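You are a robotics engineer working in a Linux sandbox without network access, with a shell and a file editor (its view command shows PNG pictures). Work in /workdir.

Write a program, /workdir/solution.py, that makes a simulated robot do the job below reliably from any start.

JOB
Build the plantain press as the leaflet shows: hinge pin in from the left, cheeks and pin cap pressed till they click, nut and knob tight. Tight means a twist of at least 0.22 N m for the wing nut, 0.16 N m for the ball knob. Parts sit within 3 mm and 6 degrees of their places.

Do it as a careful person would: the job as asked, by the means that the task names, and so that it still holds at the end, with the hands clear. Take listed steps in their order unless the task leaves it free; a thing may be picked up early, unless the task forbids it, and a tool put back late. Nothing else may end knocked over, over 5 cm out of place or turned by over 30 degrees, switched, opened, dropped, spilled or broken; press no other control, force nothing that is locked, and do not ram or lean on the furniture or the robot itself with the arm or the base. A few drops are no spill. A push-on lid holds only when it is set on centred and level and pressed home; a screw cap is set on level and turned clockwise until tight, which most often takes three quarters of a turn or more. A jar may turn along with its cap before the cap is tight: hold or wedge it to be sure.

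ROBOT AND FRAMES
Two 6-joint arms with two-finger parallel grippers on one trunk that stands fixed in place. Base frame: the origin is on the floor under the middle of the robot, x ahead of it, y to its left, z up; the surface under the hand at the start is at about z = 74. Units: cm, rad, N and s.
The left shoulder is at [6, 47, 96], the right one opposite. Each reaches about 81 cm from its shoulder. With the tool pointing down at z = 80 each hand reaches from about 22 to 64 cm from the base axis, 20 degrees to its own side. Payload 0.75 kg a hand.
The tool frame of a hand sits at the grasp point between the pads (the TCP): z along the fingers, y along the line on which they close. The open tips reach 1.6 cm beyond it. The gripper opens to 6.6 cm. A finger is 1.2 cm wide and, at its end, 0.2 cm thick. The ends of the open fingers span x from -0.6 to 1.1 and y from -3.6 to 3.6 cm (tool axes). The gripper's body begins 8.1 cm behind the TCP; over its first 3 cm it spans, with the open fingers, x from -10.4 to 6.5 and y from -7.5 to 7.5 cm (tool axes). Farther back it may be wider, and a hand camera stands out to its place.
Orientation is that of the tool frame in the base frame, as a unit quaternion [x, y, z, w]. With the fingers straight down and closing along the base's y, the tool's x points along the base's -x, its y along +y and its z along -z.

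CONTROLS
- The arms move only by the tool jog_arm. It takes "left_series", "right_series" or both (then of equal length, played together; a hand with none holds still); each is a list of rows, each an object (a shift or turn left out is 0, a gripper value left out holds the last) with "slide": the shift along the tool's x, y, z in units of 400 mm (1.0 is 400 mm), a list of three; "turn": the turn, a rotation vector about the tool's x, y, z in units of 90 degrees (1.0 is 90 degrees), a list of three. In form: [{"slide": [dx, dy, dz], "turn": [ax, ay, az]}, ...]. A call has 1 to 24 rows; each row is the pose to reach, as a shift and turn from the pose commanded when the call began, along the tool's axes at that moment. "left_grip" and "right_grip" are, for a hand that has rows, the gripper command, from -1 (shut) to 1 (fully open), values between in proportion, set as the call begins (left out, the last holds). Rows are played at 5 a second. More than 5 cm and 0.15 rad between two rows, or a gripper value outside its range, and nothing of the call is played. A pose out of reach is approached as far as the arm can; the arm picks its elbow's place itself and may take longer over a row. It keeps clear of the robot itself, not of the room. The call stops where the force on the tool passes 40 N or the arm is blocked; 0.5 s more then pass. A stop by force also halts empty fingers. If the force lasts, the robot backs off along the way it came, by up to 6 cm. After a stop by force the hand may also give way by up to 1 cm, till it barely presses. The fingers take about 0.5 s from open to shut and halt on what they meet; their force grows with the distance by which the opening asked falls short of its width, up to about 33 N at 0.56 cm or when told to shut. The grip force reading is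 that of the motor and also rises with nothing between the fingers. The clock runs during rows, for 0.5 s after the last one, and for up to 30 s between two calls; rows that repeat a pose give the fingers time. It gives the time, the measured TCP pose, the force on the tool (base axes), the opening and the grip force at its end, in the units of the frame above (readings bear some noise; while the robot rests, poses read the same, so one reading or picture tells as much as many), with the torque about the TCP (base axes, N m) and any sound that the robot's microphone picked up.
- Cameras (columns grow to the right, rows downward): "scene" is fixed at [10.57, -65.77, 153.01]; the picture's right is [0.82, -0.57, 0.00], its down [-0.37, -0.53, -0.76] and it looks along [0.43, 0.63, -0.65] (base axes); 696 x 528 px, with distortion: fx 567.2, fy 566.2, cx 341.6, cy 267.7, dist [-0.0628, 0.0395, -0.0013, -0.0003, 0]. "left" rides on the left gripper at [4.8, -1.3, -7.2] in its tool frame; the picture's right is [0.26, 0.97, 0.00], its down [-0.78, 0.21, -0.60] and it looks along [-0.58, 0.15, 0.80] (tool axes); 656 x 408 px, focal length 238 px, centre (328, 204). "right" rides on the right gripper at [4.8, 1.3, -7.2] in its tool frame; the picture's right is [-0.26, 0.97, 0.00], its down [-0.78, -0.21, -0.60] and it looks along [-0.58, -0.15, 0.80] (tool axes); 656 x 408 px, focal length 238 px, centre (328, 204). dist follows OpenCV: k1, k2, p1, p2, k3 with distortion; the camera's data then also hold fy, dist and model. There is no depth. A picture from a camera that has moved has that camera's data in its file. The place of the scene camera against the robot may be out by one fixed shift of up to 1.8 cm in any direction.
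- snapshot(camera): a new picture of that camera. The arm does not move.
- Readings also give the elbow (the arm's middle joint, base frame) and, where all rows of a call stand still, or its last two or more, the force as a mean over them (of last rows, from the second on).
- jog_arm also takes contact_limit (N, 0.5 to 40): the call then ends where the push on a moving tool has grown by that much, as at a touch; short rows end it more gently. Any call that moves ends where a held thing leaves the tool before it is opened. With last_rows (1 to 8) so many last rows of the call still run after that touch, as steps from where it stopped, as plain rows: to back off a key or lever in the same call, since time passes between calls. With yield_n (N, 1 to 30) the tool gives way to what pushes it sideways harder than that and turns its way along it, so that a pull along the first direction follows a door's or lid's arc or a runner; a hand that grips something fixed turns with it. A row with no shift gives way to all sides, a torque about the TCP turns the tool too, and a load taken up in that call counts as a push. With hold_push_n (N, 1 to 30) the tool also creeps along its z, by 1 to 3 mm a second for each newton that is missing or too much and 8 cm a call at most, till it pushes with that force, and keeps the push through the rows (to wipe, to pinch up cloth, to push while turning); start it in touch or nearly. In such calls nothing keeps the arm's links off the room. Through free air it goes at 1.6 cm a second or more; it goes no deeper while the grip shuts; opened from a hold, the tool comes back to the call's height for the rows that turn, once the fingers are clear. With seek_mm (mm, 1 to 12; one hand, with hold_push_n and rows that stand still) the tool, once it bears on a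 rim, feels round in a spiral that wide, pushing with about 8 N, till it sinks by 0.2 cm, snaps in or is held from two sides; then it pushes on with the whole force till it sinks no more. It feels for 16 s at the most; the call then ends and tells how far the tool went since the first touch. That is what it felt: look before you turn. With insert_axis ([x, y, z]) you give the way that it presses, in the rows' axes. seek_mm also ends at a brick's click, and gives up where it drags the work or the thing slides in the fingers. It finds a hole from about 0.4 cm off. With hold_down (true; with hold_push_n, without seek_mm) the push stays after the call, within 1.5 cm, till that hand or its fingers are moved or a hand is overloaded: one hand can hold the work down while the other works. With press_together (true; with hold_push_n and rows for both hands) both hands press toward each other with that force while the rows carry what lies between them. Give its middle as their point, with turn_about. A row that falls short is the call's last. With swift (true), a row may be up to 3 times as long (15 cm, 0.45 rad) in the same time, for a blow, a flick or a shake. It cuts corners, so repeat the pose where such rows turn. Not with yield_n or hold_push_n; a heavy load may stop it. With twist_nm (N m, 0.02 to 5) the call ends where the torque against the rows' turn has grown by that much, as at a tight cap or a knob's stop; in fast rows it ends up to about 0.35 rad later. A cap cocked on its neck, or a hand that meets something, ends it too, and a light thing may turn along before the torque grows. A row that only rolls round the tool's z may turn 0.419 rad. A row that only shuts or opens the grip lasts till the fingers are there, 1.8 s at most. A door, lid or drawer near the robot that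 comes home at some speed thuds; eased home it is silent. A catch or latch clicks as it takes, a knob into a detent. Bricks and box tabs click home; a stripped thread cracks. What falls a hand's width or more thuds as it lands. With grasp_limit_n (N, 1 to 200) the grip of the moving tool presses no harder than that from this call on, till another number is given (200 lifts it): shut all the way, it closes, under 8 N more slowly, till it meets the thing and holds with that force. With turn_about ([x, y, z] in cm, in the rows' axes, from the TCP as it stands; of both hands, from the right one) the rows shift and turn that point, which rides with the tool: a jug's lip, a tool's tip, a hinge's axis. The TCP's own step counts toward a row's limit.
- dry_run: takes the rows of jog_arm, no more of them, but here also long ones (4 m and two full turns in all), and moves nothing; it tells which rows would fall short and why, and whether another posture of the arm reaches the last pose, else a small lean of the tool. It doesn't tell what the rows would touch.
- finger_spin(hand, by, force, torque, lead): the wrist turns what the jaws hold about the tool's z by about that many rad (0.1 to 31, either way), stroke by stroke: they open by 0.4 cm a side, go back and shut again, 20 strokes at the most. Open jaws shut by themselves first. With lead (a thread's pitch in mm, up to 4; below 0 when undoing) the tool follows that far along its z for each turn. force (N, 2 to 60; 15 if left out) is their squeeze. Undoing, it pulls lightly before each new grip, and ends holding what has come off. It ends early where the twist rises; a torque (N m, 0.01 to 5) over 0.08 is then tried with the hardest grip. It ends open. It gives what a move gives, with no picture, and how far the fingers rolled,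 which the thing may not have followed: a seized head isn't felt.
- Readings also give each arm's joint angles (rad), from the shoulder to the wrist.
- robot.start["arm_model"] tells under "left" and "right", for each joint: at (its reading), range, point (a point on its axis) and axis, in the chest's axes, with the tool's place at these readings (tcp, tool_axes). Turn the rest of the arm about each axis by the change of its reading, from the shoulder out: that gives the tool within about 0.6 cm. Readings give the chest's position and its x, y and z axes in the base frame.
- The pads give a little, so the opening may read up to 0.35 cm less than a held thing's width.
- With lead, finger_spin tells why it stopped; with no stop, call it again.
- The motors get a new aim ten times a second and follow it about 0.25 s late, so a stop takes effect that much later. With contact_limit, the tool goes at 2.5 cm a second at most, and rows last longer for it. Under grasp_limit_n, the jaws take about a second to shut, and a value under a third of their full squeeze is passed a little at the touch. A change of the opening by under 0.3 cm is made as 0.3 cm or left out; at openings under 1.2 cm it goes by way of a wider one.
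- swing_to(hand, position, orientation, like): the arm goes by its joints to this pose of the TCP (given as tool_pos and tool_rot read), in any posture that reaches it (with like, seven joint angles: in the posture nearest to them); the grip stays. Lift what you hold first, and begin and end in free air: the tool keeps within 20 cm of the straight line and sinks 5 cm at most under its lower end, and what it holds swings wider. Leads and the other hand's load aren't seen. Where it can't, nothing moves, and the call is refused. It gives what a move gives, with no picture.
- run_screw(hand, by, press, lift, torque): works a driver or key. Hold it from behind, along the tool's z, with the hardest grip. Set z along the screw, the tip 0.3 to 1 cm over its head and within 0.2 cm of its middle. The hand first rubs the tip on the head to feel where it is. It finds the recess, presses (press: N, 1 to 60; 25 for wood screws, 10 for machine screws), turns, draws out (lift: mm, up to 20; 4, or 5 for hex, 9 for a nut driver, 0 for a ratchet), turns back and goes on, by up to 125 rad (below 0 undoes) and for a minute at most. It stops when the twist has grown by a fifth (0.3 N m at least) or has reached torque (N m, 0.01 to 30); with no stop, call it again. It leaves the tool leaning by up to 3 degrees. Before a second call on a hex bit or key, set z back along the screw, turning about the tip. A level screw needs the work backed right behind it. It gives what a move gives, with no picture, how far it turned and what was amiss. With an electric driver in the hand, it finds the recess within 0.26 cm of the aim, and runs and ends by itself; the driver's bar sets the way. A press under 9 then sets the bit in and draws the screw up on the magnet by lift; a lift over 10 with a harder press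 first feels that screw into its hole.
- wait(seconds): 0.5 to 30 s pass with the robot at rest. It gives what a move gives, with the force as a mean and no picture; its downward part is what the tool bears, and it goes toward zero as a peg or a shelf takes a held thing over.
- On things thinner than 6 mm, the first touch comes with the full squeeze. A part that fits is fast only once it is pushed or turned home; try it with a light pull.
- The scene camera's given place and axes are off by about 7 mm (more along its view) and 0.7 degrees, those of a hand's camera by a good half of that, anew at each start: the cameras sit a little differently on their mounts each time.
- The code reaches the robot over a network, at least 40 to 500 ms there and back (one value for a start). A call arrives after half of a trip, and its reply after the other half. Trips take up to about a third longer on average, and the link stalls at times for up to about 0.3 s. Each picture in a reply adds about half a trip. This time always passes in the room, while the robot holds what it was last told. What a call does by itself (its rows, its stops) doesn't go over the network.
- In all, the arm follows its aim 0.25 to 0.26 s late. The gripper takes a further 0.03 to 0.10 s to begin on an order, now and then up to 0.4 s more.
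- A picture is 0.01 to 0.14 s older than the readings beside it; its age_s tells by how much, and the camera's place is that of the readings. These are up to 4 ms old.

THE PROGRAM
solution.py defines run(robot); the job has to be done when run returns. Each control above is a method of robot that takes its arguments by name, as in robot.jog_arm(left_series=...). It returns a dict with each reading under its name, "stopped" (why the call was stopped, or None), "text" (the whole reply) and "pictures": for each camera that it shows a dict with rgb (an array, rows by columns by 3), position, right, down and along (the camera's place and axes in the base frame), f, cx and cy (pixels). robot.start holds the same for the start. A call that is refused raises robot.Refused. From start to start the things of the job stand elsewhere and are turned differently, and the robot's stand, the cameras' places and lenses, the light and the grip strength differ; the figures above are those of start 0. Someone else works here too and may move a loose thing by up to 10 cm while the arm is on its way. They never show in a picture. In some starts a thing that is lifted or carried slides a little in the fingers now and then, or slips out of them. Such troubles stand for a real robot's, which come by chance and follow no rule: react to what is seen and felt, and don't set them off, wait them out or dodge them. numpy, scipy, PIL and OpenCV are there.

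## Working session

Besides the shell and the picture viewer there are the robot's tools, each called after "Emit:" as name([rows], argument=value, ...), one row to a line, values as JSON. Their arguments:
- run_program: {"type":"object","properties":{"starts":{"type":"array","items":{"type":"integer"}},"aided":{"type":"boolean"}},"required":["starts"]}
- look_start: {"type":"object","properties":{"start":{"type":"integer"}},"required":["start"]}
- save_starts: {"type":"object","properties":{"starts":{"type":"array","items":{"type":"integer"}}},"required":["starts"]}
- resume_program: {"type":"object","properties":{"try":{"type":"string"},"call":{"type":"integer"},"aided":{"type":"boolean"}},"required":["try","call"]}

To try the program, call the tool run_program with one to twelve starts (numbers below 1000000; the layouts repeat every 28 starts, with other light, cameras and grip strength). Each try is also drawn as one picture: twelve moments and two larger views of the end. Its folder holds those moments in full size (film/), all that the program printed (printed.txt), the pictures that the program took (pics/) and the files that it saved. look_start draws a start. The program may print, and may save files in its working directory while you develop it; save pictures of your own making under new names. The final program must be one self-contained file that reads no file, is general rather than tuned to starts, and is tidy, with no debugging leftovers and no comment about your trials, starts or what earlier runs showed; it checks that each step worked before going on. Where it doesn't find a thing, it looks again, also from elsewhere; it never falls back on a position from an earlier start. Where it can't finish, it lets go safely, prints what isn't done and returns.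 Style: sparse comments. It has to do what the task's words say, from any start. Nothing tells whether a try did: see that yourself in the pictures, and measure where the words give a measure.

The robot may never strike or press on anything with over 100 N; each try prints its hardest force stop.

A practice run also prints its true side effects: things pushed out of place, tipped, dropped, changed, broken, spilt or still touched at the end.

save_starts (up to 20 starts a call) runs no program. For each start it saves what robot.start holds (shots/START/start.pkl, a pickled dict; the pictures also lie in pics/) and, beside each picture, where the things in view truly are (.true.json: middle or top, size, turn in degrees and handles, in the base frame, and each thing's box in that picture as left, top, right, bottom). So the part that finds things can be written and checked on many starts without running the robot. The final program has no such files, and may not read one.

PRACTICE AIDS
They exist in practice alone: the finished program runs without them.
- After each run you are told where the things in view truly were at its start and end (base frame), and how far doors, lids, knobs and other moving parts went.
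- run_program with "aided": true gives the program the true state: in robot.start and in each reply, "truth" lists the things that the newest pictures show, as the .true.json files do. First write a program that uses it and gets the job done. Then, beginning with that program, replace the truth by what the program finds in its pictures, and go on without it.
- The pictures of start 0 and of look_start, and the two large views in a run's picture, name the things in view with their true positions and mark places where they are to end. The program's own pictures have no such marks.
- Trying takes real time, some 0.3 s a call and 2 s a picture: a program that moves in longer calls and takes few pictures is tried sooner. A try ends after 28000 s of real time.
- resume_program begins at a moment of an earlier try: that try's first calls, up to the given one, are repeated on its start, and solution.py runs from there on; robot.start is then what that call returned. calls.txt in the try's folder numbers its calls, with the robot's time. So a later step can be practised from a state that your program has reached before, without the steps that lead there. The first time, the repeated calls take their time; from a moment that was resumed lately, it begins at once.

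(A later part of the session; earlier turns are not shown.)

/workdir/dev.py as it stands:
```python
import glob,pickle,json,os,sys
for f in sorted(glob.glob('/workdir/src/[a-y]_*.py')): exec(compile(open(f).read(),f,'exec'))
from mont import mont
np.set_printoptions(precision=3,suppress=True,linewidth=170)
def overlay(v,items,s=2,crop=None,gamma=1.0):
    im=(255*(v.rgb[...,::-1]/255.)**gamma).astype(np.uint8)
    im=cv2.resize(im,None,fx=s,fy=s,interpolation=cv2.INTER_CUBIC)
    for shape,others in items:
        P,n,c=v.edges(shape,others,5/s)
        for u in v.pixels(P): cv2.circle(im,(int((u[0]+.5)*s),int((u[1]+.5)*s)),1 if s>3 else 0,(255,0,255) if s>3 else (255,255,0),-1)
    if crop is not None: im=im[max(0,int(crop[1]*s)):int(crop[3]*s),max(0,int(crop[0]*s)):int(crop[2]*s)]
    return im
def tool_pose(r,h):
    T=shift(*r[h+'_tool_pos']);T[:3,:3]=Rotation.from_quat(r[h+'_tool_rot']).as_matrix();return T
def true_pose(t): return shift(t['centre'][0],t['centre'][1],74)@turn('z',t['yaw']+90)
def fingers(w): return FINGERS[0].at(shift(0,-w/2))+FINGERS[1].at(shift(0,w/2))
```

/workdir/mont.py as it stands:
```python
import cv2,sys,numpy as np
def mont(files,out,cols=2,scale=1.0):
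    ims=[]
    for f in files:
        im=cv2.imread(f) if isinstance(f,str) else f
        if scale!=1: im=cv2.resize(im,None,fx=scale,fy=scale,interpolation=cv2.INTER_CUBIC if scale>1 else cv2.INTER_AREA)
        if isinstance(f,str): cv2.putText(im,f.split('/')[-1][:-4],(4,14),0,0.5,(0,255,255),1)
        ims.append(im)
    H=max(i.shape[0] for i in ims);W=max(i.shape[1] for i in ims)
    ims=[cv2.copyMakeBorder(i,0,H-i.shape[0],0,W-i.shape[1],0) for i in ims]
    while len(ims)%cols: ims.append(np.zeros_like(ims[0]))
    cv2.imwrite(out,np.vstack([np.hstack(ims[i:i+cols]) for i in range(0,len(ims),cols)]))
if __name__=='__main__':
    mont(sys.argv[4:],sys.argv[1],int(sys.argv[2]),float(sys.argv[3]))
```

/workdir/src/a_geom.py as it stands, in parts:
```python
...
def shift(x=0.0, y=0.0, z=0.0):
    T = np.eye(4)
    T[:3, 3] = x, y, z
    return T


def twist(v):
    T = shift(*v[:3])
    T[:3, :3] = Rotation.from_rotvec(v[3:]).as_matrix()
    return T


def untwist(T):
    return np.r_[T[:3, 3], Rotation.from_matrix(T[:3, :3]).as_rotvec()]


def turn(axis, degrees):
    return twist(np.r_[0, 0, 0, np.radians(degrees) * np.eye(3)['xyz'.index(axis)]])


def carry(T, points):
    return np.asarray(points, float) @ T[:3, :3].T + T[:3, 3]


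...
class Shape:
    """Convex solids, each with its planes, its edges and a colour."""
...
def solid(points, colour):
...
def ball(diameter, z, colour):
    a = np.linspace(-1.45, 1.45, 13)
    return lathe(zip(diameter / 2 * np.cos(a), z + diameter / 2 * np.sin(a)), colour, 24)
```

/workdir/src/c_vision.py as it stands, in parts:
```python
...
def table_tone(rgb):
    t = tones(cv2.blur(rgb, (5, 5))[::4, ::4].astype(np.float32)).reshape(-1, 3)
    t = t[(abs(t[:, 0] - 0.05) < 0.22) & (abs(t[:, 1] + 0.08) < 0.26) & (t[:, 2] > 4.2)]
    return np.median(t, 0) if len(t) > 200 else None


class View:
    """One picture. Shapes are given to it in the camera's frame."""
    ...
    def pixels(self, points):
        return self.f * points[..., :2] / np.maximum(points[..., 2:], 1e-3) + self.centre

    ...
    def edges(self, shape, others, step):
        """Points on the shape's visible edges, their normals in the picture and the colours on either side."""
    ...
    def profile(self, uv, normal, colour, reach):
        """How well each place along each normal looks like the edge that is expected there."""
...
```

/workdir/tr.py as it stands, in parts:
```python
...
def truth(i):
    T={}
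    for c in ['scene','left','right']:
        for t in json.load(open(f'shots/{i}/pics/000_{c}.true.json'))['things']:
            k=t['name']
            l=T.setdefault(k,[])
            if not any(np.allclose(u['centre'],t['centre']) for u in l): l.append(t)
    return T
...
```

View /workdir/v/a.png

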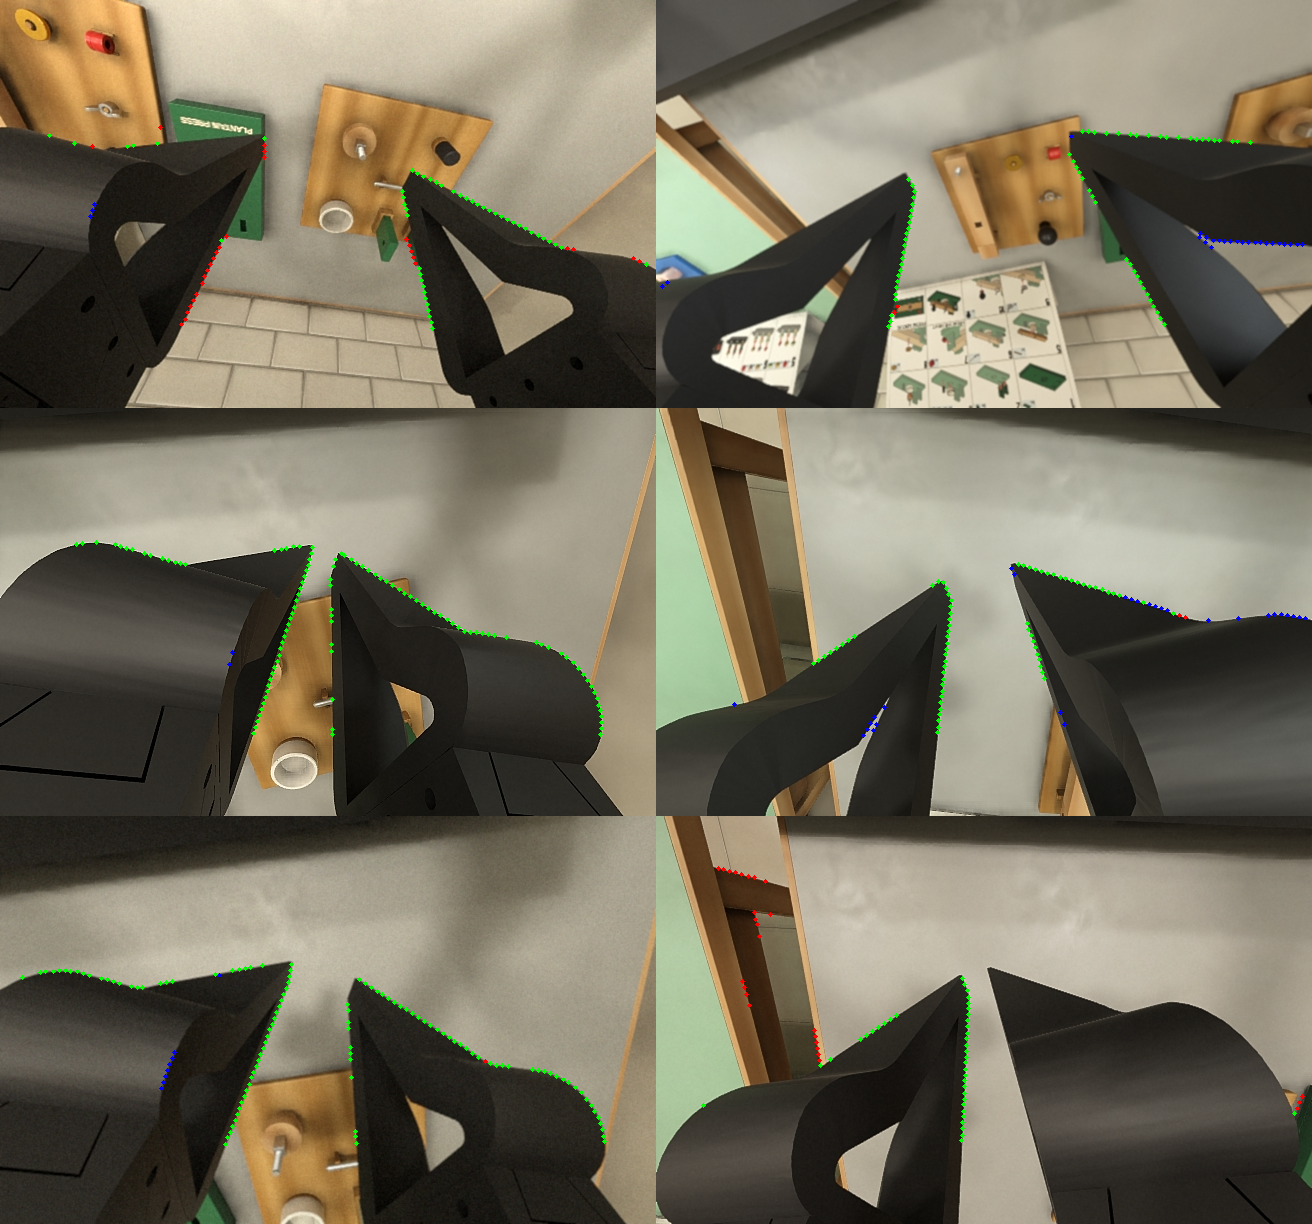

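```bash
cd /workdir; cat > src/b_models.py <<'E'

TABLE = 74.0
ALONG_Y = turn('x', -90)


def finger(side):
    blade = [(x, y, 1.524) for x in (0.825, -0.15) for y in (0, 0.213)]
    blade += [(1.8, 0.55, -3.94), (-2.72, 0.712, -5.556), (1.824, 2.4, -3.447), (-2, 3, -5.8)]
    knuckle = [(1.756 + 0.974 * np.cos(a), y - 0.097 * np.sin(a), -5.223 + 0.974 * np.sin(a) + 0.099 * y)
               for y in (0.75, 2.637) for a in np.arange(32) * np.pi / 16]
    root = [(x, y, z) for x, z in ((2.4, -5.9), (2.4, -7.0), (-2.4, -5.9), (-2.4, -8.0)) for y in (0.9, 2.7)]
    return [solid(np.multiply(points, [1, side, 1]), 'finger') for points in (blade, knuckle, root)]


FINGERS = finger(-1), finger(1)


def fingers(width, parts=(0, 1, 2)):
    return sum((FINGERS[k][i].at(shift(0, (k - 0.5) * width)) for k in (0, 1) for i in parts), Shape())


def models(D):
    g = globals()
    g['BASE'] = (box(24, 12, (0, 2.4), 'green') + rod(D['rec_d'], (2.4, 2.41), 'slot').at(shift(D['rec_x'])) + rod(D['hole_d'], (2.4, 2.41), 'slot').at(shift(D['hole_x']))
        + box(D['slot_l'], D['slot_w'], (2.4, 2.41), 'slot').at(shift(D['slot_x'], D['slot_y'])) + box(D['slot_l'], D['slot_w'], (2.4, 2.41), 'slot').at(shift(D['slot_x'], -D['slot_y'])))
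    g['BOARD'] = box(25, 24, (0, D['board_h']), 'oak')
    cheek = box(4.4, 1.4, (D['ck_b'], D['ck_t']), 'green') + rod(D['ck_hd'], (-0.71, 0.71), 'slot').at(shift(0, 0, D['ck_hz']) @ ALONG_Y)
    rack = box(D['rk_l'], D['rk_w'], (1.2, D['ck_b']), 'oak')
    stop = rod(D['st_d'], (D['st_b'], D['st_t']), 'black')
    cup = rod(D['cup_d'], (D['cup_b'], D['cup_t']), 'white')
    punch = rod(D['pu_d'], (D['pu_b'], D['pu_t']), 'beech') + box(D['sq'], D['sq'], (D['pu_t'], D['sq_t']), 'steel') + rod(D['stud_d'], (D['sq_t'], D['stud_t']), 'steel')
    pin = (rod(D['pin_d'], (D['pin_0'], D['pin_1']), 'steel') + rod(D['head_d'], (D['pin_1'], D['pin_2']), 'steel')).at(shift(D['pin_x'], 0, D['pin_z']) @ ALONG_Y)
    g['PRESS'] = BOARD + (cheek + rack).at(shift(7.5, 8.5)) + (cheek + rack).at(shift(7.5, 2.5)) + stop.at(shift(-8, 6)) + cup.at(shift(7.5, -6)) + punch.at(shift(-7, -6)) + pin
    lever = (box((D['lv_0'], D['lv_1']), D['lv_w'], (D['lv_b'], D['lv_t']), 'beech') + box(D['lh'], D['lh'], (D['lv_t'], D['lv_t'] + 0.01), 'bore').at(shift(D['lh_x']))
        + rod(D['ls_d'], (D['lv_t'], D['ls_t']), 'steel').at(shift(D['ls_x'])) + rod(D['lp_d'], (-D['lv_w'] / 2 - .01, D['lv_w'] / 2 + .01), 'bore').at(shift(D['lp_x'], 0, D['lp_z']) @ ALONG_Y))
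    washer = rod(D['wa_d'], (D['wa_b'], D['wa_t']), 'brass')
    cap = rod(D['cap_d'], (D['cap_0'], D['cap_1']), 'red').at(shift(0, 0, D['cap_z']) @ ALONG_Y)
    knob = ball(D['kb_d'], D['kb_z'], 'black') + rod(D['kn_d'], (1.2, D['kb_z'] - 1), 'black')
    nut = rod(D['nut_d'], (D['nut_t'] - .02, D['nut_t']), 'steel')
    g['LEVERB'] = BOARD + lever.at(shift(0, -7.5)) + washer.at(shift(-8, 1)) + cap.at(shift(-8, 7.5)) + knob.at(shift(7.5, 4.5)) + nut.at(shift(0, 6))


DIMS = dict(rec_d=5.0, rec_x=1.5, hole_d=1.3, hole_x=-5.5, slot_l=3.4, slot_w=1.1, slot_x=8.5, slot_y=2.6, board_h=1.2,
  ck_b=2.9, ck_t=9.4, ck_hd=0.9, ck_hz=7.2, rk_l=5.2, rk_w=2.2, st_d=2.2, st_b=2.6, st_t=6.1, cup_d=5.8, cup_b=2.0, cup_t=3.9, pu_d=4.4, pu_b=2.2, pu_t=3.6, sq=1.2, sq_t=5.5, stud_d=.8, stud_t=8.5,
  pin_d=.8, pin_0=-1.7, pin_1=6.3, pin_2=7.5, head_d=1.8, pin_x=-.5, pin_z=2.8,
  lv_0=-11.8, lv_1=11.1, lv_w=3.6, lv_b=2.2, lv_t=4.6, lh=1.3, lh_x=2.5, ls_d=.8, ls_t=6.0, ls_x=-10, lp_d=.9, lp_x=9.7, lp_z=3.4,
  wa_d=2.8, wa_b=2.1, wa_t=2.6, cap_d=2.0, cap_0=-.9, cap_1=.9, cap_z=2.2, kb_d=3.7, kb_z=4.35, kn_d=2.0, nut_d=1.8, nut_t=2.4)
models(DIMS)
E
sed -i '/^def fingers/d' dev.py; cat >> dev.py <<'E'
def nominal(h):
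    s=-1 if h=='left' else 1
    a=np.array([-0.578,-s*0.153,0.8016]);r=np.array([-s*0.2558,0.9667,0]);r-=a*(r@a)/(a@a);a/=norm(a);r/=norm(r)
    M=np.eye(4);M[:3]=np.stack([r,np.cross(a,r),a,[4.83,s*1.28,-7.24]],1);return M
def calib(h,views):
    N=inv(nominal(h));P=N
    out=[]
    for v,w in views:
        P,s,c=v.fit(fingers(w,(0,)),P,Shape(),[.4,.4,.4,.3,.3,.3],28,prior=N)
        P,s,c=v.fit(fingers(w,(0,1)),P,fingers(w,(2,)).at(P),[.4,.4,.4,.3,.3,.3],8,prior=N)
        out.append((P,s,c))
    return out
E
cat > t2.py <<'E'
exec(open('dev.py').read())
import tr,time
np.set_printoptions(precision=2)
fits=[]
for run,i in [('005',0),('006',8),('006',11),('006',18),('006',19)]:
    log=pickle.load(open(f'runs/{run}_start{i}/log.pkl','rb'));T=tr.truth(i)
    for h,b,sh in (('left','press board',PRESS),('right','lever board',LEVERB)):
        L=[e for e in log if e[0]==h]
        grey=table_tone(L[0][2]['rgb'])
        vs=[View(e[2],table_tone(e[2]['rgb'])) for e in L]
        cal=calib(h,[(v,e[1][h+'_width']) for v,e in zip(vs,L) if e[1][h+'_width']>.5])
        U=np.array([untwist(nominal(h)@P) for P,s,c in cal]);U[:,3:]*=57.3
        print(i,h,'cal',np.median(U,0),U.std(0),np.array([s for P,s,c in cal]).min(), np.std([v.grey for v in vs],0))
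        u=np.median(U,0);u[3:]/=57.3;Mi=inv(nominal(h))@twist(u)
        W=true_pose(T[b][0]);E=np.eye(4)
        for k,(v,e) in enumerate(zip(vs,L)):
            if run=='006' and k<5: continue
            F=fingers(e[1][h+'_width']).at(Mi);tool=tool_pose(e[1],h)
            P,sc,cov=v.fit(sh,Mi@inv(tool@E)@W,F,[1,1,1,3,3,3],20)
            En=inv(tool)@W@inv(P)@Mi;x=untwist(En)
            if sc>.5 and np.sqrt(np.diag(cov))[:3].max()<.3: E=En;fits.append((b,v,P,F,i,h,tool,En,e[1][h+'_joint angles']))
            if i in (8,19): print('  ',k,round(sc,2),tool[:3,3].round(),x[:3],np.degrees(x[3:]),'world',tool[:3,:3]@x[:3],np.degrees(tool[:3,:3]@x[3:]))
pickle.dump(fits,open('fits.pkl','wb'))
ims=[overlay(v,[((PRESS if b=='press board' else LEVERB).at(P),F)],1) for b,v,P,F,*_ in fits[1:24:3]]
mont(ims,'v/a.png',2)
E
python3 t2.py
```

```text
0 left cal [-0.12  0.44  0.78  0.25 -0.17 -0.23] [0.07 0.1  0.22 0.08 0.19 0.31] 0.5694050991501416 [0.   0.01 0.07]
0 right cal [ 0.16  0.22 -0.15  0.    0.09 -0.11] [0.   0.   0.01 0.03 0.03 0.03] 0.8187919463087249 [0.01 0.02 0.05]
8 left cal [ 0.54 -0.45  0.01 -0.09  0.22  0.62] [0.   0.   0.01 0.03 0.05 0.06] 0.7741935483870968 [0.01 0.01 0.06]
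   5 0.88 [41. 35. 92.] [-0.03  0.15 -0.08] [-0.83  0.83  0.79] world [0.03 0.15 0.08] [ 0.83  0.83 -0.79]
   6 0.84 [42. 35. 90.] [ 0.07 -0.02  0.  ] [0.2  1.15 0.7 ] world [-0.04  0.07 -0.01] [ 1.1   0.41 -0.68]
   7 0.89 [41. 35. 90.] [ 0.04  0.08 -0.09] [-0.3   1.35  0.64] world [0.03 0.09 0.09] [ 1.12  0.83 -0.64]
   8 0.88 [41. 36. 90.] [-0.04  0.12 -0.1 ] [-0.85  1.04  0.76] world [0.04 0.12 0.1 ] [ 0.85  1.04 -0.77]
   9 0.94 [41. 36. 90.] [-0.1   0.09 -0.06] [-1.08  0.01  0.73] world [0.02 0.14 0.06] [ 0.82  0.7  -0.74]
   10 0.97 [41. 35. 90.] [-0.01 -0.02 -0.09] [-0.8  -0.96  0.52] world [0.02 0.   0.09] [ 1.08  0.63 -0.52]
   11 0.95 [48. 35. 88.] [-0.01 -0.01  0.04] [-0.35  1.08  0.92] world [ 0.01 -0.02 -0.03] [ 0.98  0.8  -0.74]
   12 0.9 [49. 35. 87.] [ 0.01 -0.38  0.19] [0.32 0.29 0.98] world [-0.02 -0.39 -0.15] [ 0.46  0.13 -0.96]
   13 0.9 [39. 30. 85.] [-0.08  0.17 -0.05] [-1.01  0.96  0.74] world [0.08 0.17 0.05] [ 1.01  0.97 -0.73]
   14 0.84 [39. 41. 84.] [ 0.01  0.   -0.03] [-1.22  0.88  0.74] world [-0.01  0.    0.03] [ 1.21  0.89 -0.76]
   15 0.94 [39. 36. 88.] [ 0.05  0.12 -0.13] [-0.91  0.9   0.4 ] world [-0.    0.12  0.14] [ 0.72  0.9  -0.68]
8 right cal [ 0.12 -0.07 -0.87 -0.44  0.21 -0.19] [0.09 0.04 0.22 0.1  0.04 0.28] 0.7033333333333334 [0.01 0.01 0.06]
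   5 0.91 [ 48. -11.  92.] [ 0.54  0.71 -0.33] [-3.42 -1.11 -2.03] world [-0.54  0.71  0.33] [ 3.43 -1.09  2.03]
   6 0.89 [ 48. -11.  90.] [ 0.88 -0.49 -0.19] [-2.09  2.87 -1.84] world [-0.65  0.77  0.19] [ 3.21 -1.52  1.85]
   7 0.89 [ 48. -11.  90.] [ 0.89  0.2  -0.3 ] [-3.43  1.36 -1.97] world [-0.54  0.73  0.3 ] [ 3.49 -1.21  1.97]
   8 0.87 [ 47. -11.  89.] [ 0.47  0.7  -0.31] [-3.36 -1.01 -2.  ] world [-0.47  0.71  0.31] [ 3.37 -1.    1.99]
   9 0.89 [ 48. -11.  90.] [-0.07  0.87 -0.34] [-1.71 -3.11 -1.79] world [-0.5   0.71  0.34] [ 3.32 -1.26  1.77]
   10 0.86 [ 48. -11.  90.] [-0.6   0.67 -0.32] [ 0.96 -3.44 -2.04] world [-0.55  0.7   0.33] [ 3.22 -1.55  2.03]
   11 0.86 [ 54. -11.  88.] [ 0.13  0.78 -0.73] [-2.36 -2.58 -1.43] world [-0.62  0.61  0.65] [ 2.52 -1.83  2.14]
   12 0.69 [ 56. -12.  87.] [-1.19  0.63 -0.28] [-2.68  1.68  0.5 ] world [0.48 0.83 0.98] [1.68 2.38 1.34]
   13 0.89 [ 45. -17.  85.] [ 0.41  0.71 -0.31] [-3.03 -1.55 -1.53] world [-0.42  0.7   0.31] [ 3.06 -1.51  1.53]
   14 0.86 [46. -5. 86.] [ 0.64  0.81 -0.36] [-3.32 -0.66 -1.95] world [-0.64  0.81  0.35] [ 3.28 -0.67  2.  ]
   15 0.86 [ 46. -11.  88.] [0.69 0.6  0.15] [-3.22 -1.36 -2.59] world [-0.7   0.6   0.09] [ 3.9  -1.41  1.34]
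11 left cal [-0.02 -0.37  0.11 -0.07 -0.5   0.32] [0.01 0.   0.02 0.06 0.06 0.06] 0.8141891891891891 [0.   0.01 0.06]
11 right cal [ 0.32 -0.08 -0.5  -0.05  0.28 -0.17] [0.07 0.03 0.18 0.05 0.04 0.03] 0.693069306930693 [0.   0.01 0.06]
18 left cal [-0.11  0.11  0.15 -0.36  0.05  0.31] [0.01 0.01 0.02 0.18 0.07 0.04] 0.752542372881356 [0.   0.01 0.06]
18 right cal [ 0.12 -0.04 -0.31 -0.36 -0.03 -0.02] [0.06 0.02 0.15 0.07 0.03 0.07] 0.6721854304635762 [0.   0.   0.06]
19 left cal [ 0.29 -0.01 -0.48 -0.22  0.14  0.08] [0.05 0.02 0.13 0.05 0.04 0.02] 0.7081967213114754 [0.   0.01 0.04]
   5 0.91 [42. 34. 92.] [-0.19  0.07 -0.12] [-4.16 -1.82  0.83] world [0.19 0.07 0.12] [ 4.13 -1.87 -0.89]
   6 0.84 [43. 34. 90.] [ 0.04  0.12 -0.07] [-2.99  3.64  1.35] world [0.1  0.06 0.07] [ 4.17 -2.23 -1.29]
   7 0.86 [42. 34. 90.] [-0.14  0.12 -0.13] [-4.31  1.36  1.26] world [ 0.19 -0.    0.13] [ 4.15 -1.77 -1.29]
   8 0.92 [42. 34. 90.] [-0.16 -0.05 -0.13] [-4.12 -1.79  1.16] world [ 0.16 -0.05  0.13] [ 4.1  -1.8  -1.21]
   9 0.92 [42. 34. 90.] [-0.03 -0.17 -0.13] [-1.92 -4.1   0.85] world [ 0.14 -0.11  0.13] [ 4.1  -1.92 -0.86]
   10 0.84 [42. 34. 90.] [ 0.05 -0.12 -0.1 ] [ 1.59 -4.44  1.19] world [ 0.11 -0.07  0.09] [ 4.08 -2.35 -1.21]
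   11 0.95 [49. 34. 89.] [-0.14 -0.61 -0.11] [-2.36 -0.15  2.92] world [-0.11 -0.61  0.15] [ 3.03 -1.23 -1.86]
   12 0.96 [50. 34. 87.] [ 0.03 -1.44 -0.03] [ 0.24 -0.07  3.56] world [-0.55 -1.33  0.01] [ 1.94 -0.82 -2.88]
   13 0.87 [40. 29. 85.] [-0.08 -0.23  0.  ] [-3.49 -2.48  1.65] world [ 0.08 -0.23 -0.01] [ 3.5  -2.45 -1.69]
   14 0.79 [40. 39. 85.] [-0.1   0.05 -0.12] [-3.4  -1.17  2.42] world [0.1  0.05 0.12] [ 3.38 -1.14 -2.47]
   15 0.92 [40. 34. 89.] [-0.09  0.26  0.05] [-5.11 -1.64 -0.44] world [ 0.07  0.25 -0.07] [ 4.96 -1.68 -1.28]
19 right cal [-0.02  0.3  -0.04 -0.03  0.05 -0.1 ] [0.   0.   0.01 0.05 0.03 0.06] 0.8243243243243243 [0.   0.01 0.04]
   5 0.87 [ 40. -15.  92.] [-0.09  0.09 -0.1 ] [ 1.44 -1.49 -1.98] world [0.09 0.09 0.1 ] [-1.41 -1.49  2.  ]
   6 0.89 [ 41. -14.  90.] [ 0.18  0.04 -0.02] [-1.49 -2.08 -2.08] world [0.01 0.18 0.02] [-1.83 -1.83  2.04]
   7 0.87 [ 40. -14.  90.] [ 0.05  0.04 -0.04] [-0.11 -2.22 -2.03] world [-0.01  0.07  0.04] [-1.35 -1.77  2.04]
   8 0.89 [ 40. -14.  90.] [-0.08  0.09 -0.11] [ 1.43 -1.4  -2.14] world [0.08 0.09 0.11] [-1.42 -1.38  2.16]
   9 0.9 [ 40. -14.  90.] [-0.11 -0.01 -0.06] [ 2.03 -0.   -2.08] world [0.09 0.06 0.06] [-1.55 -1.29  2.09]
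   10 0.9 [ 40. -14.  90.] [-0.07  0.01 -0.05] [ 1.9   1.38 -2.  ] world [0.   0.07 0.05] [-1.65 -1.61  2.05]
   11 0.88 [ 46. -14.  89.] [ 0.01  0.35 -0.18] [ 1.09 -1.02 -3.1 ] world [-0.19  0.3   0.17] [-1.62 -1.71  2.51]
   12 0.75 [ 49. -14.  87.] [-0.1   0.69 -0.15] [-0.8  -0.59 -3.71] world [-0.25  0.65  0.18] [-1.47 -1.13  3.36]
   13 0.88 [ 37. -20.  85.] [-0.03  0.03 -0.11] [ 1.44 -1.25 -2.63] world [0.03 0.03 0.11] [-1.41 -1.27  2.63]
   14 0.83 [39. -8. 86.] [-0.05  0.16 -0.05] [ 1.42 -1.51 -2.15] world [0.05 0.16 0.05] [-1.44 -1.53  2.12]
   15 0.89 [ 38. -14.  88.] [-0.04  0.02  0.11] [ 2.13 -1.46 -1.32] world [ 0.    0.02 -0.11] [-1.57 -1.45  1.96]
```

```bash
cd /workdir; python3 - <<'E'
s=open('dev.py').read()
s=s[:s.index('def calib')]+'''def calib(h,views):
    N=inv(nominal(h));out=[]
    for v,w in views:
        c=[]
        for dz in (-.6,0,.6):
            P,s,_=v.fit(fingers(w,(0,)),N@shift(0,0,dz),Shape(),[.4,.4,.4,.3,.3,.3],28,prior=N)
            c.append(v.fit(fingers(w,(0,1)),P,fingers(w,(2,)).at(P),[.4,.4,.4,.3,.3,.3],8,prior=N))
        out.append(max(c,key=lambda t:t[1]))
    return out
'''
open('dev.py','w').write(s)
s=open('t2.py').read()
s=s.replace("if i in (8,19): print","if 0: print").replace("for h,b,sh in (('left','press board',PRESS),","for h,b,sh in (('left','press board',PRESS),('left','press base',BASE),")
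s=s.replace("fits.append((b,v,P,F,i,h,tool,En,e[1][h+'_joint angles']))","fits.append((b,v,P,F,i,h,tool,En,k))")
s=s[:s.index('ims=')]+'''
pick=[f for f in fits if f[4]==0]
print([(f[0],f[8]) for f in pick])
M={'press board':PRESS,'press base':BASE,'lever board':LEVERB}
def get(b,k): return [f for f in pick if f[0]==b and f[8]==k][0]
ims=[]
for b,k,c in [('press board',3,(60,20,380,220)),('press board',7,(180,0,500,200)),('press board',9,(220,60,540,260)),('press base',12,(200,0,520,200)),('lever board',1,(40,50,400,250)),('lever board',7,(80,0,440,200))]:
    _,v,P,F,*_=get(b,k);ims.append(overlay(v,[(M[b].at(P),F)],2,c))
mont(ims,'v/a.png',2)
'''
open('t2.py','w').write(s)
E
python3 t2.py
```

```text
0 left cal [-0.12  0.44  0.78  0.26 -0.18 -0.23] [0.07 0.1  0.22 0.08 0.15 0.3 ] 0.5796178343949044 [0.   0.01 0.07]
0 left cal [-0.12  0.44  0.78  0.26 -0.18 -0.23] [0.07 0.1  0.22 0.08 0.15 0.3 ] 0.5796178343949044 [0.   0.01 0.07]
0 right cal [ 0.16  0.22 -0.15  0.03  0.1  -0.1 ] [0.   0.   0.01 0.03 0.02 0.03] 0.8294314381270903 [0.01 0.02 0.05]
8 left cal [ 0.54 -0.45  0.01 -0.08  0.21  0.62] [0.02 0.   0.05 0.04 0.04 0.08] 0.7013888888888888 [0.01 0.01 0.06]
8 left cal [ 0.54 -0.45  0.01 -0.08  0.21  0.62] [0.02 0.   0.05 0.04 0.04 0.08] 0.7013888888888888 [0.01 0.01 0.06]
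8 right cal [ 0.12 -0.07 -0.87 -0.44  0.21 -0.19] [0.01 0.01 0.03 0.03 0.04 0.11] 0.8709677419354839 [0.01 0.01 0.06]
11 left cal [-0.02 -0.37  0.11 -0.14 -0.5   0.32] [0.01 0.   0.02 0.07 0.06 0.05] 0.8698884758364313 [0.   0.01 0.06]
11 left cal [-0.02 -0.37  0.11 -0.14 -0.5   0.32] [0.01 0.   0.02 0.07 0.06 0.05] 0.8698884758364313 [0.   0.01 0.06]
11 right cal [ 0.32 -0.08 -0.49 -0.04  0.29 -0.16] [0.01 0.   0.02 0.04 0.05 0.1 ] 0.8966789667896679 [0.   0.01 0.06]
18 left cal [-0.11  0.11  0.15 -0.35  0.03  0.31] [0.12 0.06 0.33 0.13 0.07 0.38] 0.7859649122807018 [0.   0.01 0.06]
18 left cal [-0.11  0.11  0.15 -0.35  0.03  0.31] [0.12 0.06 0.33 0.13 0.07 0.38] 0.7859649122807018 [0.   0.01 0.06]
18 right cal [ 0.11 -0.04 -0.3  -0.35 -0.03 -0.02] [0.1  0.03 0.22 0.06 0.03 0.11] 0.7237762237762237 [0.   0.   0.06]
19 left cal [ 0.29 -0.01 -0.48 -0.23  0.15  0.07] [0.   0.   0.01 0.04 0.04 0.02] 0.8272058823529411 [0.   0.01 0.04]
19 left cal [ 0.29 -0.01 -0.48 -0.23  0.15  0.07] [0.   0.   0.01 0.04 0.04 0.02] 0.8272058823529411 [0.   0.01 0.04]
19 right cal [-0.02  0.3  -0.04 -0.02  0.05 -0.1 ] [0.01 0.   0.01 0.05 0.03 0.06] 0.8344594594594594 [0.   0.01 0.04]
[('press board', 0), ('press board', 1), ('press board', 2), ('press board', 3), ('press board', 4), ('press board', 5), ('press board', 6), ('press board', 7), ('press board', 8), ('press board', 9), ('press board', 10), ('press board', 11), ('press board', 12), ('press board', 14), ('press base', 0), ('press base', 1), ('press base', 2), ('press base', 6), ('press base', 11), ('press base', 12), ('press base', 13), ('press base', 14), ('press base', 16), ('lever board', 0), ('lever board', 1), ('lever board', 2), ('lever board', 3), ('lever board', 4), ('lever board', 5), ('lever board', 6), ('lever board', 7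), ('lever board', 8), ('lever board', 12)]
```

View /workdir/v/a.png

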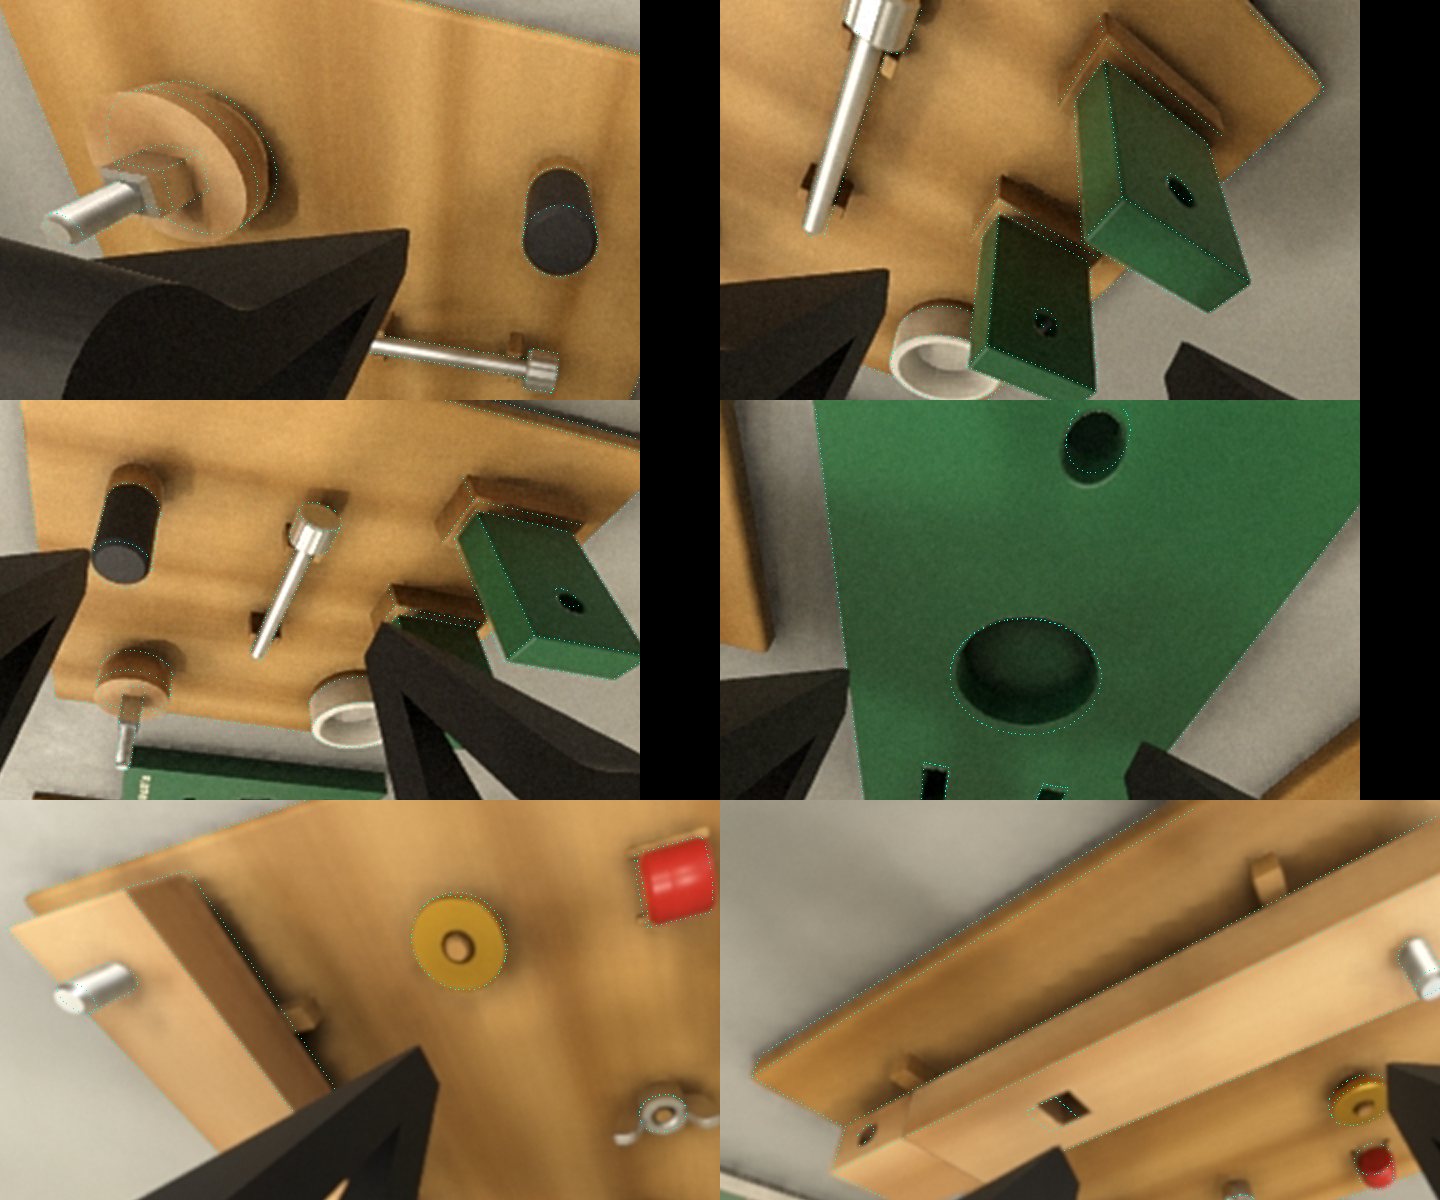

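```bash
cd /workdir; cat > fitdims.py <<'E'
from scipy.spatial import cKDTree
def fitdims(D,build,fits,free,iters=(8,5,3),prior=.15):
    """fits: list of [key,view,pose,others]; build(D)->dict key->shape"""
    for reach in iters:
        M=build(D);Mp={k:build({**D,k:D[k]+.02}) for k in free}
        n=len(free);H=np.zeros((n,n));g=np.zeros(n);rs=[]
        for f in fits:
            key,v,P,F=f[:4]
            P,sc,cov=v.fit(M[key],P,F,[1,1,1,3,3,3],4);f[2]=P
            pts,nor,col=v.edges(M[key].at(P),F,3);uv=v.pixels(pts)
            if len(pts)<10: continue
            place,score=v.profile(uv,nor,col,reach+2)
            w=score*np.exp(-.5*(place/(reach/2.5))**2);k=w.argmax(1);j=np.arange(len(k));r=place[j,k];w=w[j,k];w=w/(w+.1)
            pull=v.f/pts[:,2:]*np.c_[nor,-(nor*pts[:,:2]).sum(1)/pts[:,2]]@P[:3,:3]
            Jp=np.c_[pull,np.cross(carry(inv(P),pts),pull)];loc=carry(inv(P),pts)
            J=np.zeros((len(pts),n))
            if 'near' not in locals() or True:
                E0=np.concatenate([s[1] for s in M[key].solids]);d=E0[:,1]-E0[:,0]
                t=np.clip(((loc[:,None]-E0[:,0])*d).sum(-1)/(d*d).sum(1),0,1)
                e=norm(loc[:,None]-E0[:,0]-t[...,None]*d,axis=-1).argmin(1);t=t[j,e][:,None]
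            for i,name in enumerate(free):
                mv=[]
                for s0,s1 in zip(M[key].solids,Mp[name][key].solids):
                    a=s0[1].reshape(-1,3);b=s1[1].reshape(-1,3)
                    if a.shape==b.shape and abs(a-b).max()<1e-9: mv.append(np.zeros_like(s0[1]));continue
                    ub=np.unique(b.round(6),axis=0)
                    if np.ptp(a,axis=0).min()<.05: dd=(b.mean(0)-a.mean(0))
                    else: dd=0
                    mv.append((ub[cKDTree(ub).query(a+dd)[1]]-a).reshape(-1,2,3))
                mv=np.concatenate(mv)[e]/.02
                J[:,i]=((mv[:,0]*(1-t)+mv[:,1]*t)*pull).sum(1)
            A=Jp.T@(Jp*w[:,None])+np.eye(6)*1e-3;B=Jp.T@(J*w[:,None])
            H+=J.T@(J*w[:,None])-B.T@np.linalg.solve(A,B);g+=J.T@(w*r)-B.T@np.linalg.solve(A,Jp.T@(w*r));rs.append(r[w>.5])
        H=H/4+np.eye(n)/prior**2;d=np.linalg.solve(H,g/4)
        for k,x in zip(free,d): D[k]=float(D[k]+x)
        print('median',np.median(abs(np.concatenate(rs))))
    print(', '.join(f'{k}={D[k]:.2f}({100*s:.0f})' for k,s in zip(free,np.sqrt(np.diag(inv(H))))))
    return D
E
cat > t3.py <<'E'
exec(open('dev.py').read());exec(open('fitdims.py').read())
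fits=[list(f) for f in pickle.load(open('fits.pkl','rb'))]
def build(D):
    models(D);return {'press board':PRESS,'press base':BASE,'lever board':LEVERB}
D=dict(DIMS,rec_d=4.6,rec_x=1.3,hole_x=-5.3,hole_d=1.2,slot_l=3.2,slot_w=.9,pu_t=4.1,pu_b=2.7,sq_t=6.1,lh_x=2.0,ck_b=3.1,sq=1.3)
D=fitdims(D,build,fits,list(D),(8,6,4,3,3))
pickle.dump(D,open('D.pkl','wb'))
M=build(D);pick=[f for f in fits if f[4]==0]
def get(b,k): return [f for f in pick if f[0]==b and f[8]==k][0]
ims=[]
for b,k,c in [('press board',3,(70,40,220,160)),('press board',9,(240,70,400,250)),('press base',13,(300,30,510,120)),('press base',12,(280,0,440,180)),('lever board',1,(220,50,410,160)),('lever board',6,(270,0,500,130))]:
    _,v,P,F,*_=get(b,k);ims.append(overlay(v,[(M[b].at(P),F)],3,c))
mont(ims,'v/a.png',2)
E
time python3 t3.py
```

```text
median 0.4100460410118103
median 0.2471039891242981
median 0.22852206975221634
median 0.21648025512695312
median 0.2134672924876213
rec_d=4.60(1), rec_x=1.01(2), hole_d=1.28(2), hole_x=-5.54(2), slot_l=3.02(4), slot_w=1.07(2), slot_x=8.56(3), slot_y=2.63(1), board_h=0.91(1), ck_b=2.78(2), ck_t=9.25(2), ck_hd=0.92(2), ck_hz=7.37(2), rk_l=5.20(2), rk_w=2.50(1), st_d=2.18(1), st_b=2.56(3), st_t=5.80(2), cup_d=5.80(1), cup_b=1.78(2), cup_t=3.72(2), pu_d=4.44(1), pu_b=2.55(3), pu_t=4.10(2), sq=1.20(1), sq_t=5.82(2), stud_d=0.76(1), stud_t=8.32(2), pin_d=0.69(1), pin_0=-1.61(1), pin_1=6.23(1), pin_2=7.48(1), head_d=1.71(1), pin_x=-0.51(1), pin_z=2.68(2), lv_0=-11.77(1), lv_1=11.04(2), lv_w=3.58(0), lv_b=2.13(2), lv_t=4.30(2), lh=1.33(1), lh_x=1.78(1), ls_d=0.67(1), ls_t=5.93(2), ls_x=-9.99(1), lp_d=0.93(4), lp_x=9.28(3), lp_z=3.29(3), wa_d=2.69(1), wa_b=2.09(3), wa_t=2.52(2), cap_d=1.93(1), cap_0=-0.77(1), cap_1=0.92(1), cap_z=2.09(2), kb_d=3.70(1), kb_z=4.23(2), kn_d=2.39(2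), nut_d=1.70(1), nut_t=2.34(2)
real	1m11.163s
user	1m50.856s
sys	0m1.668s
```

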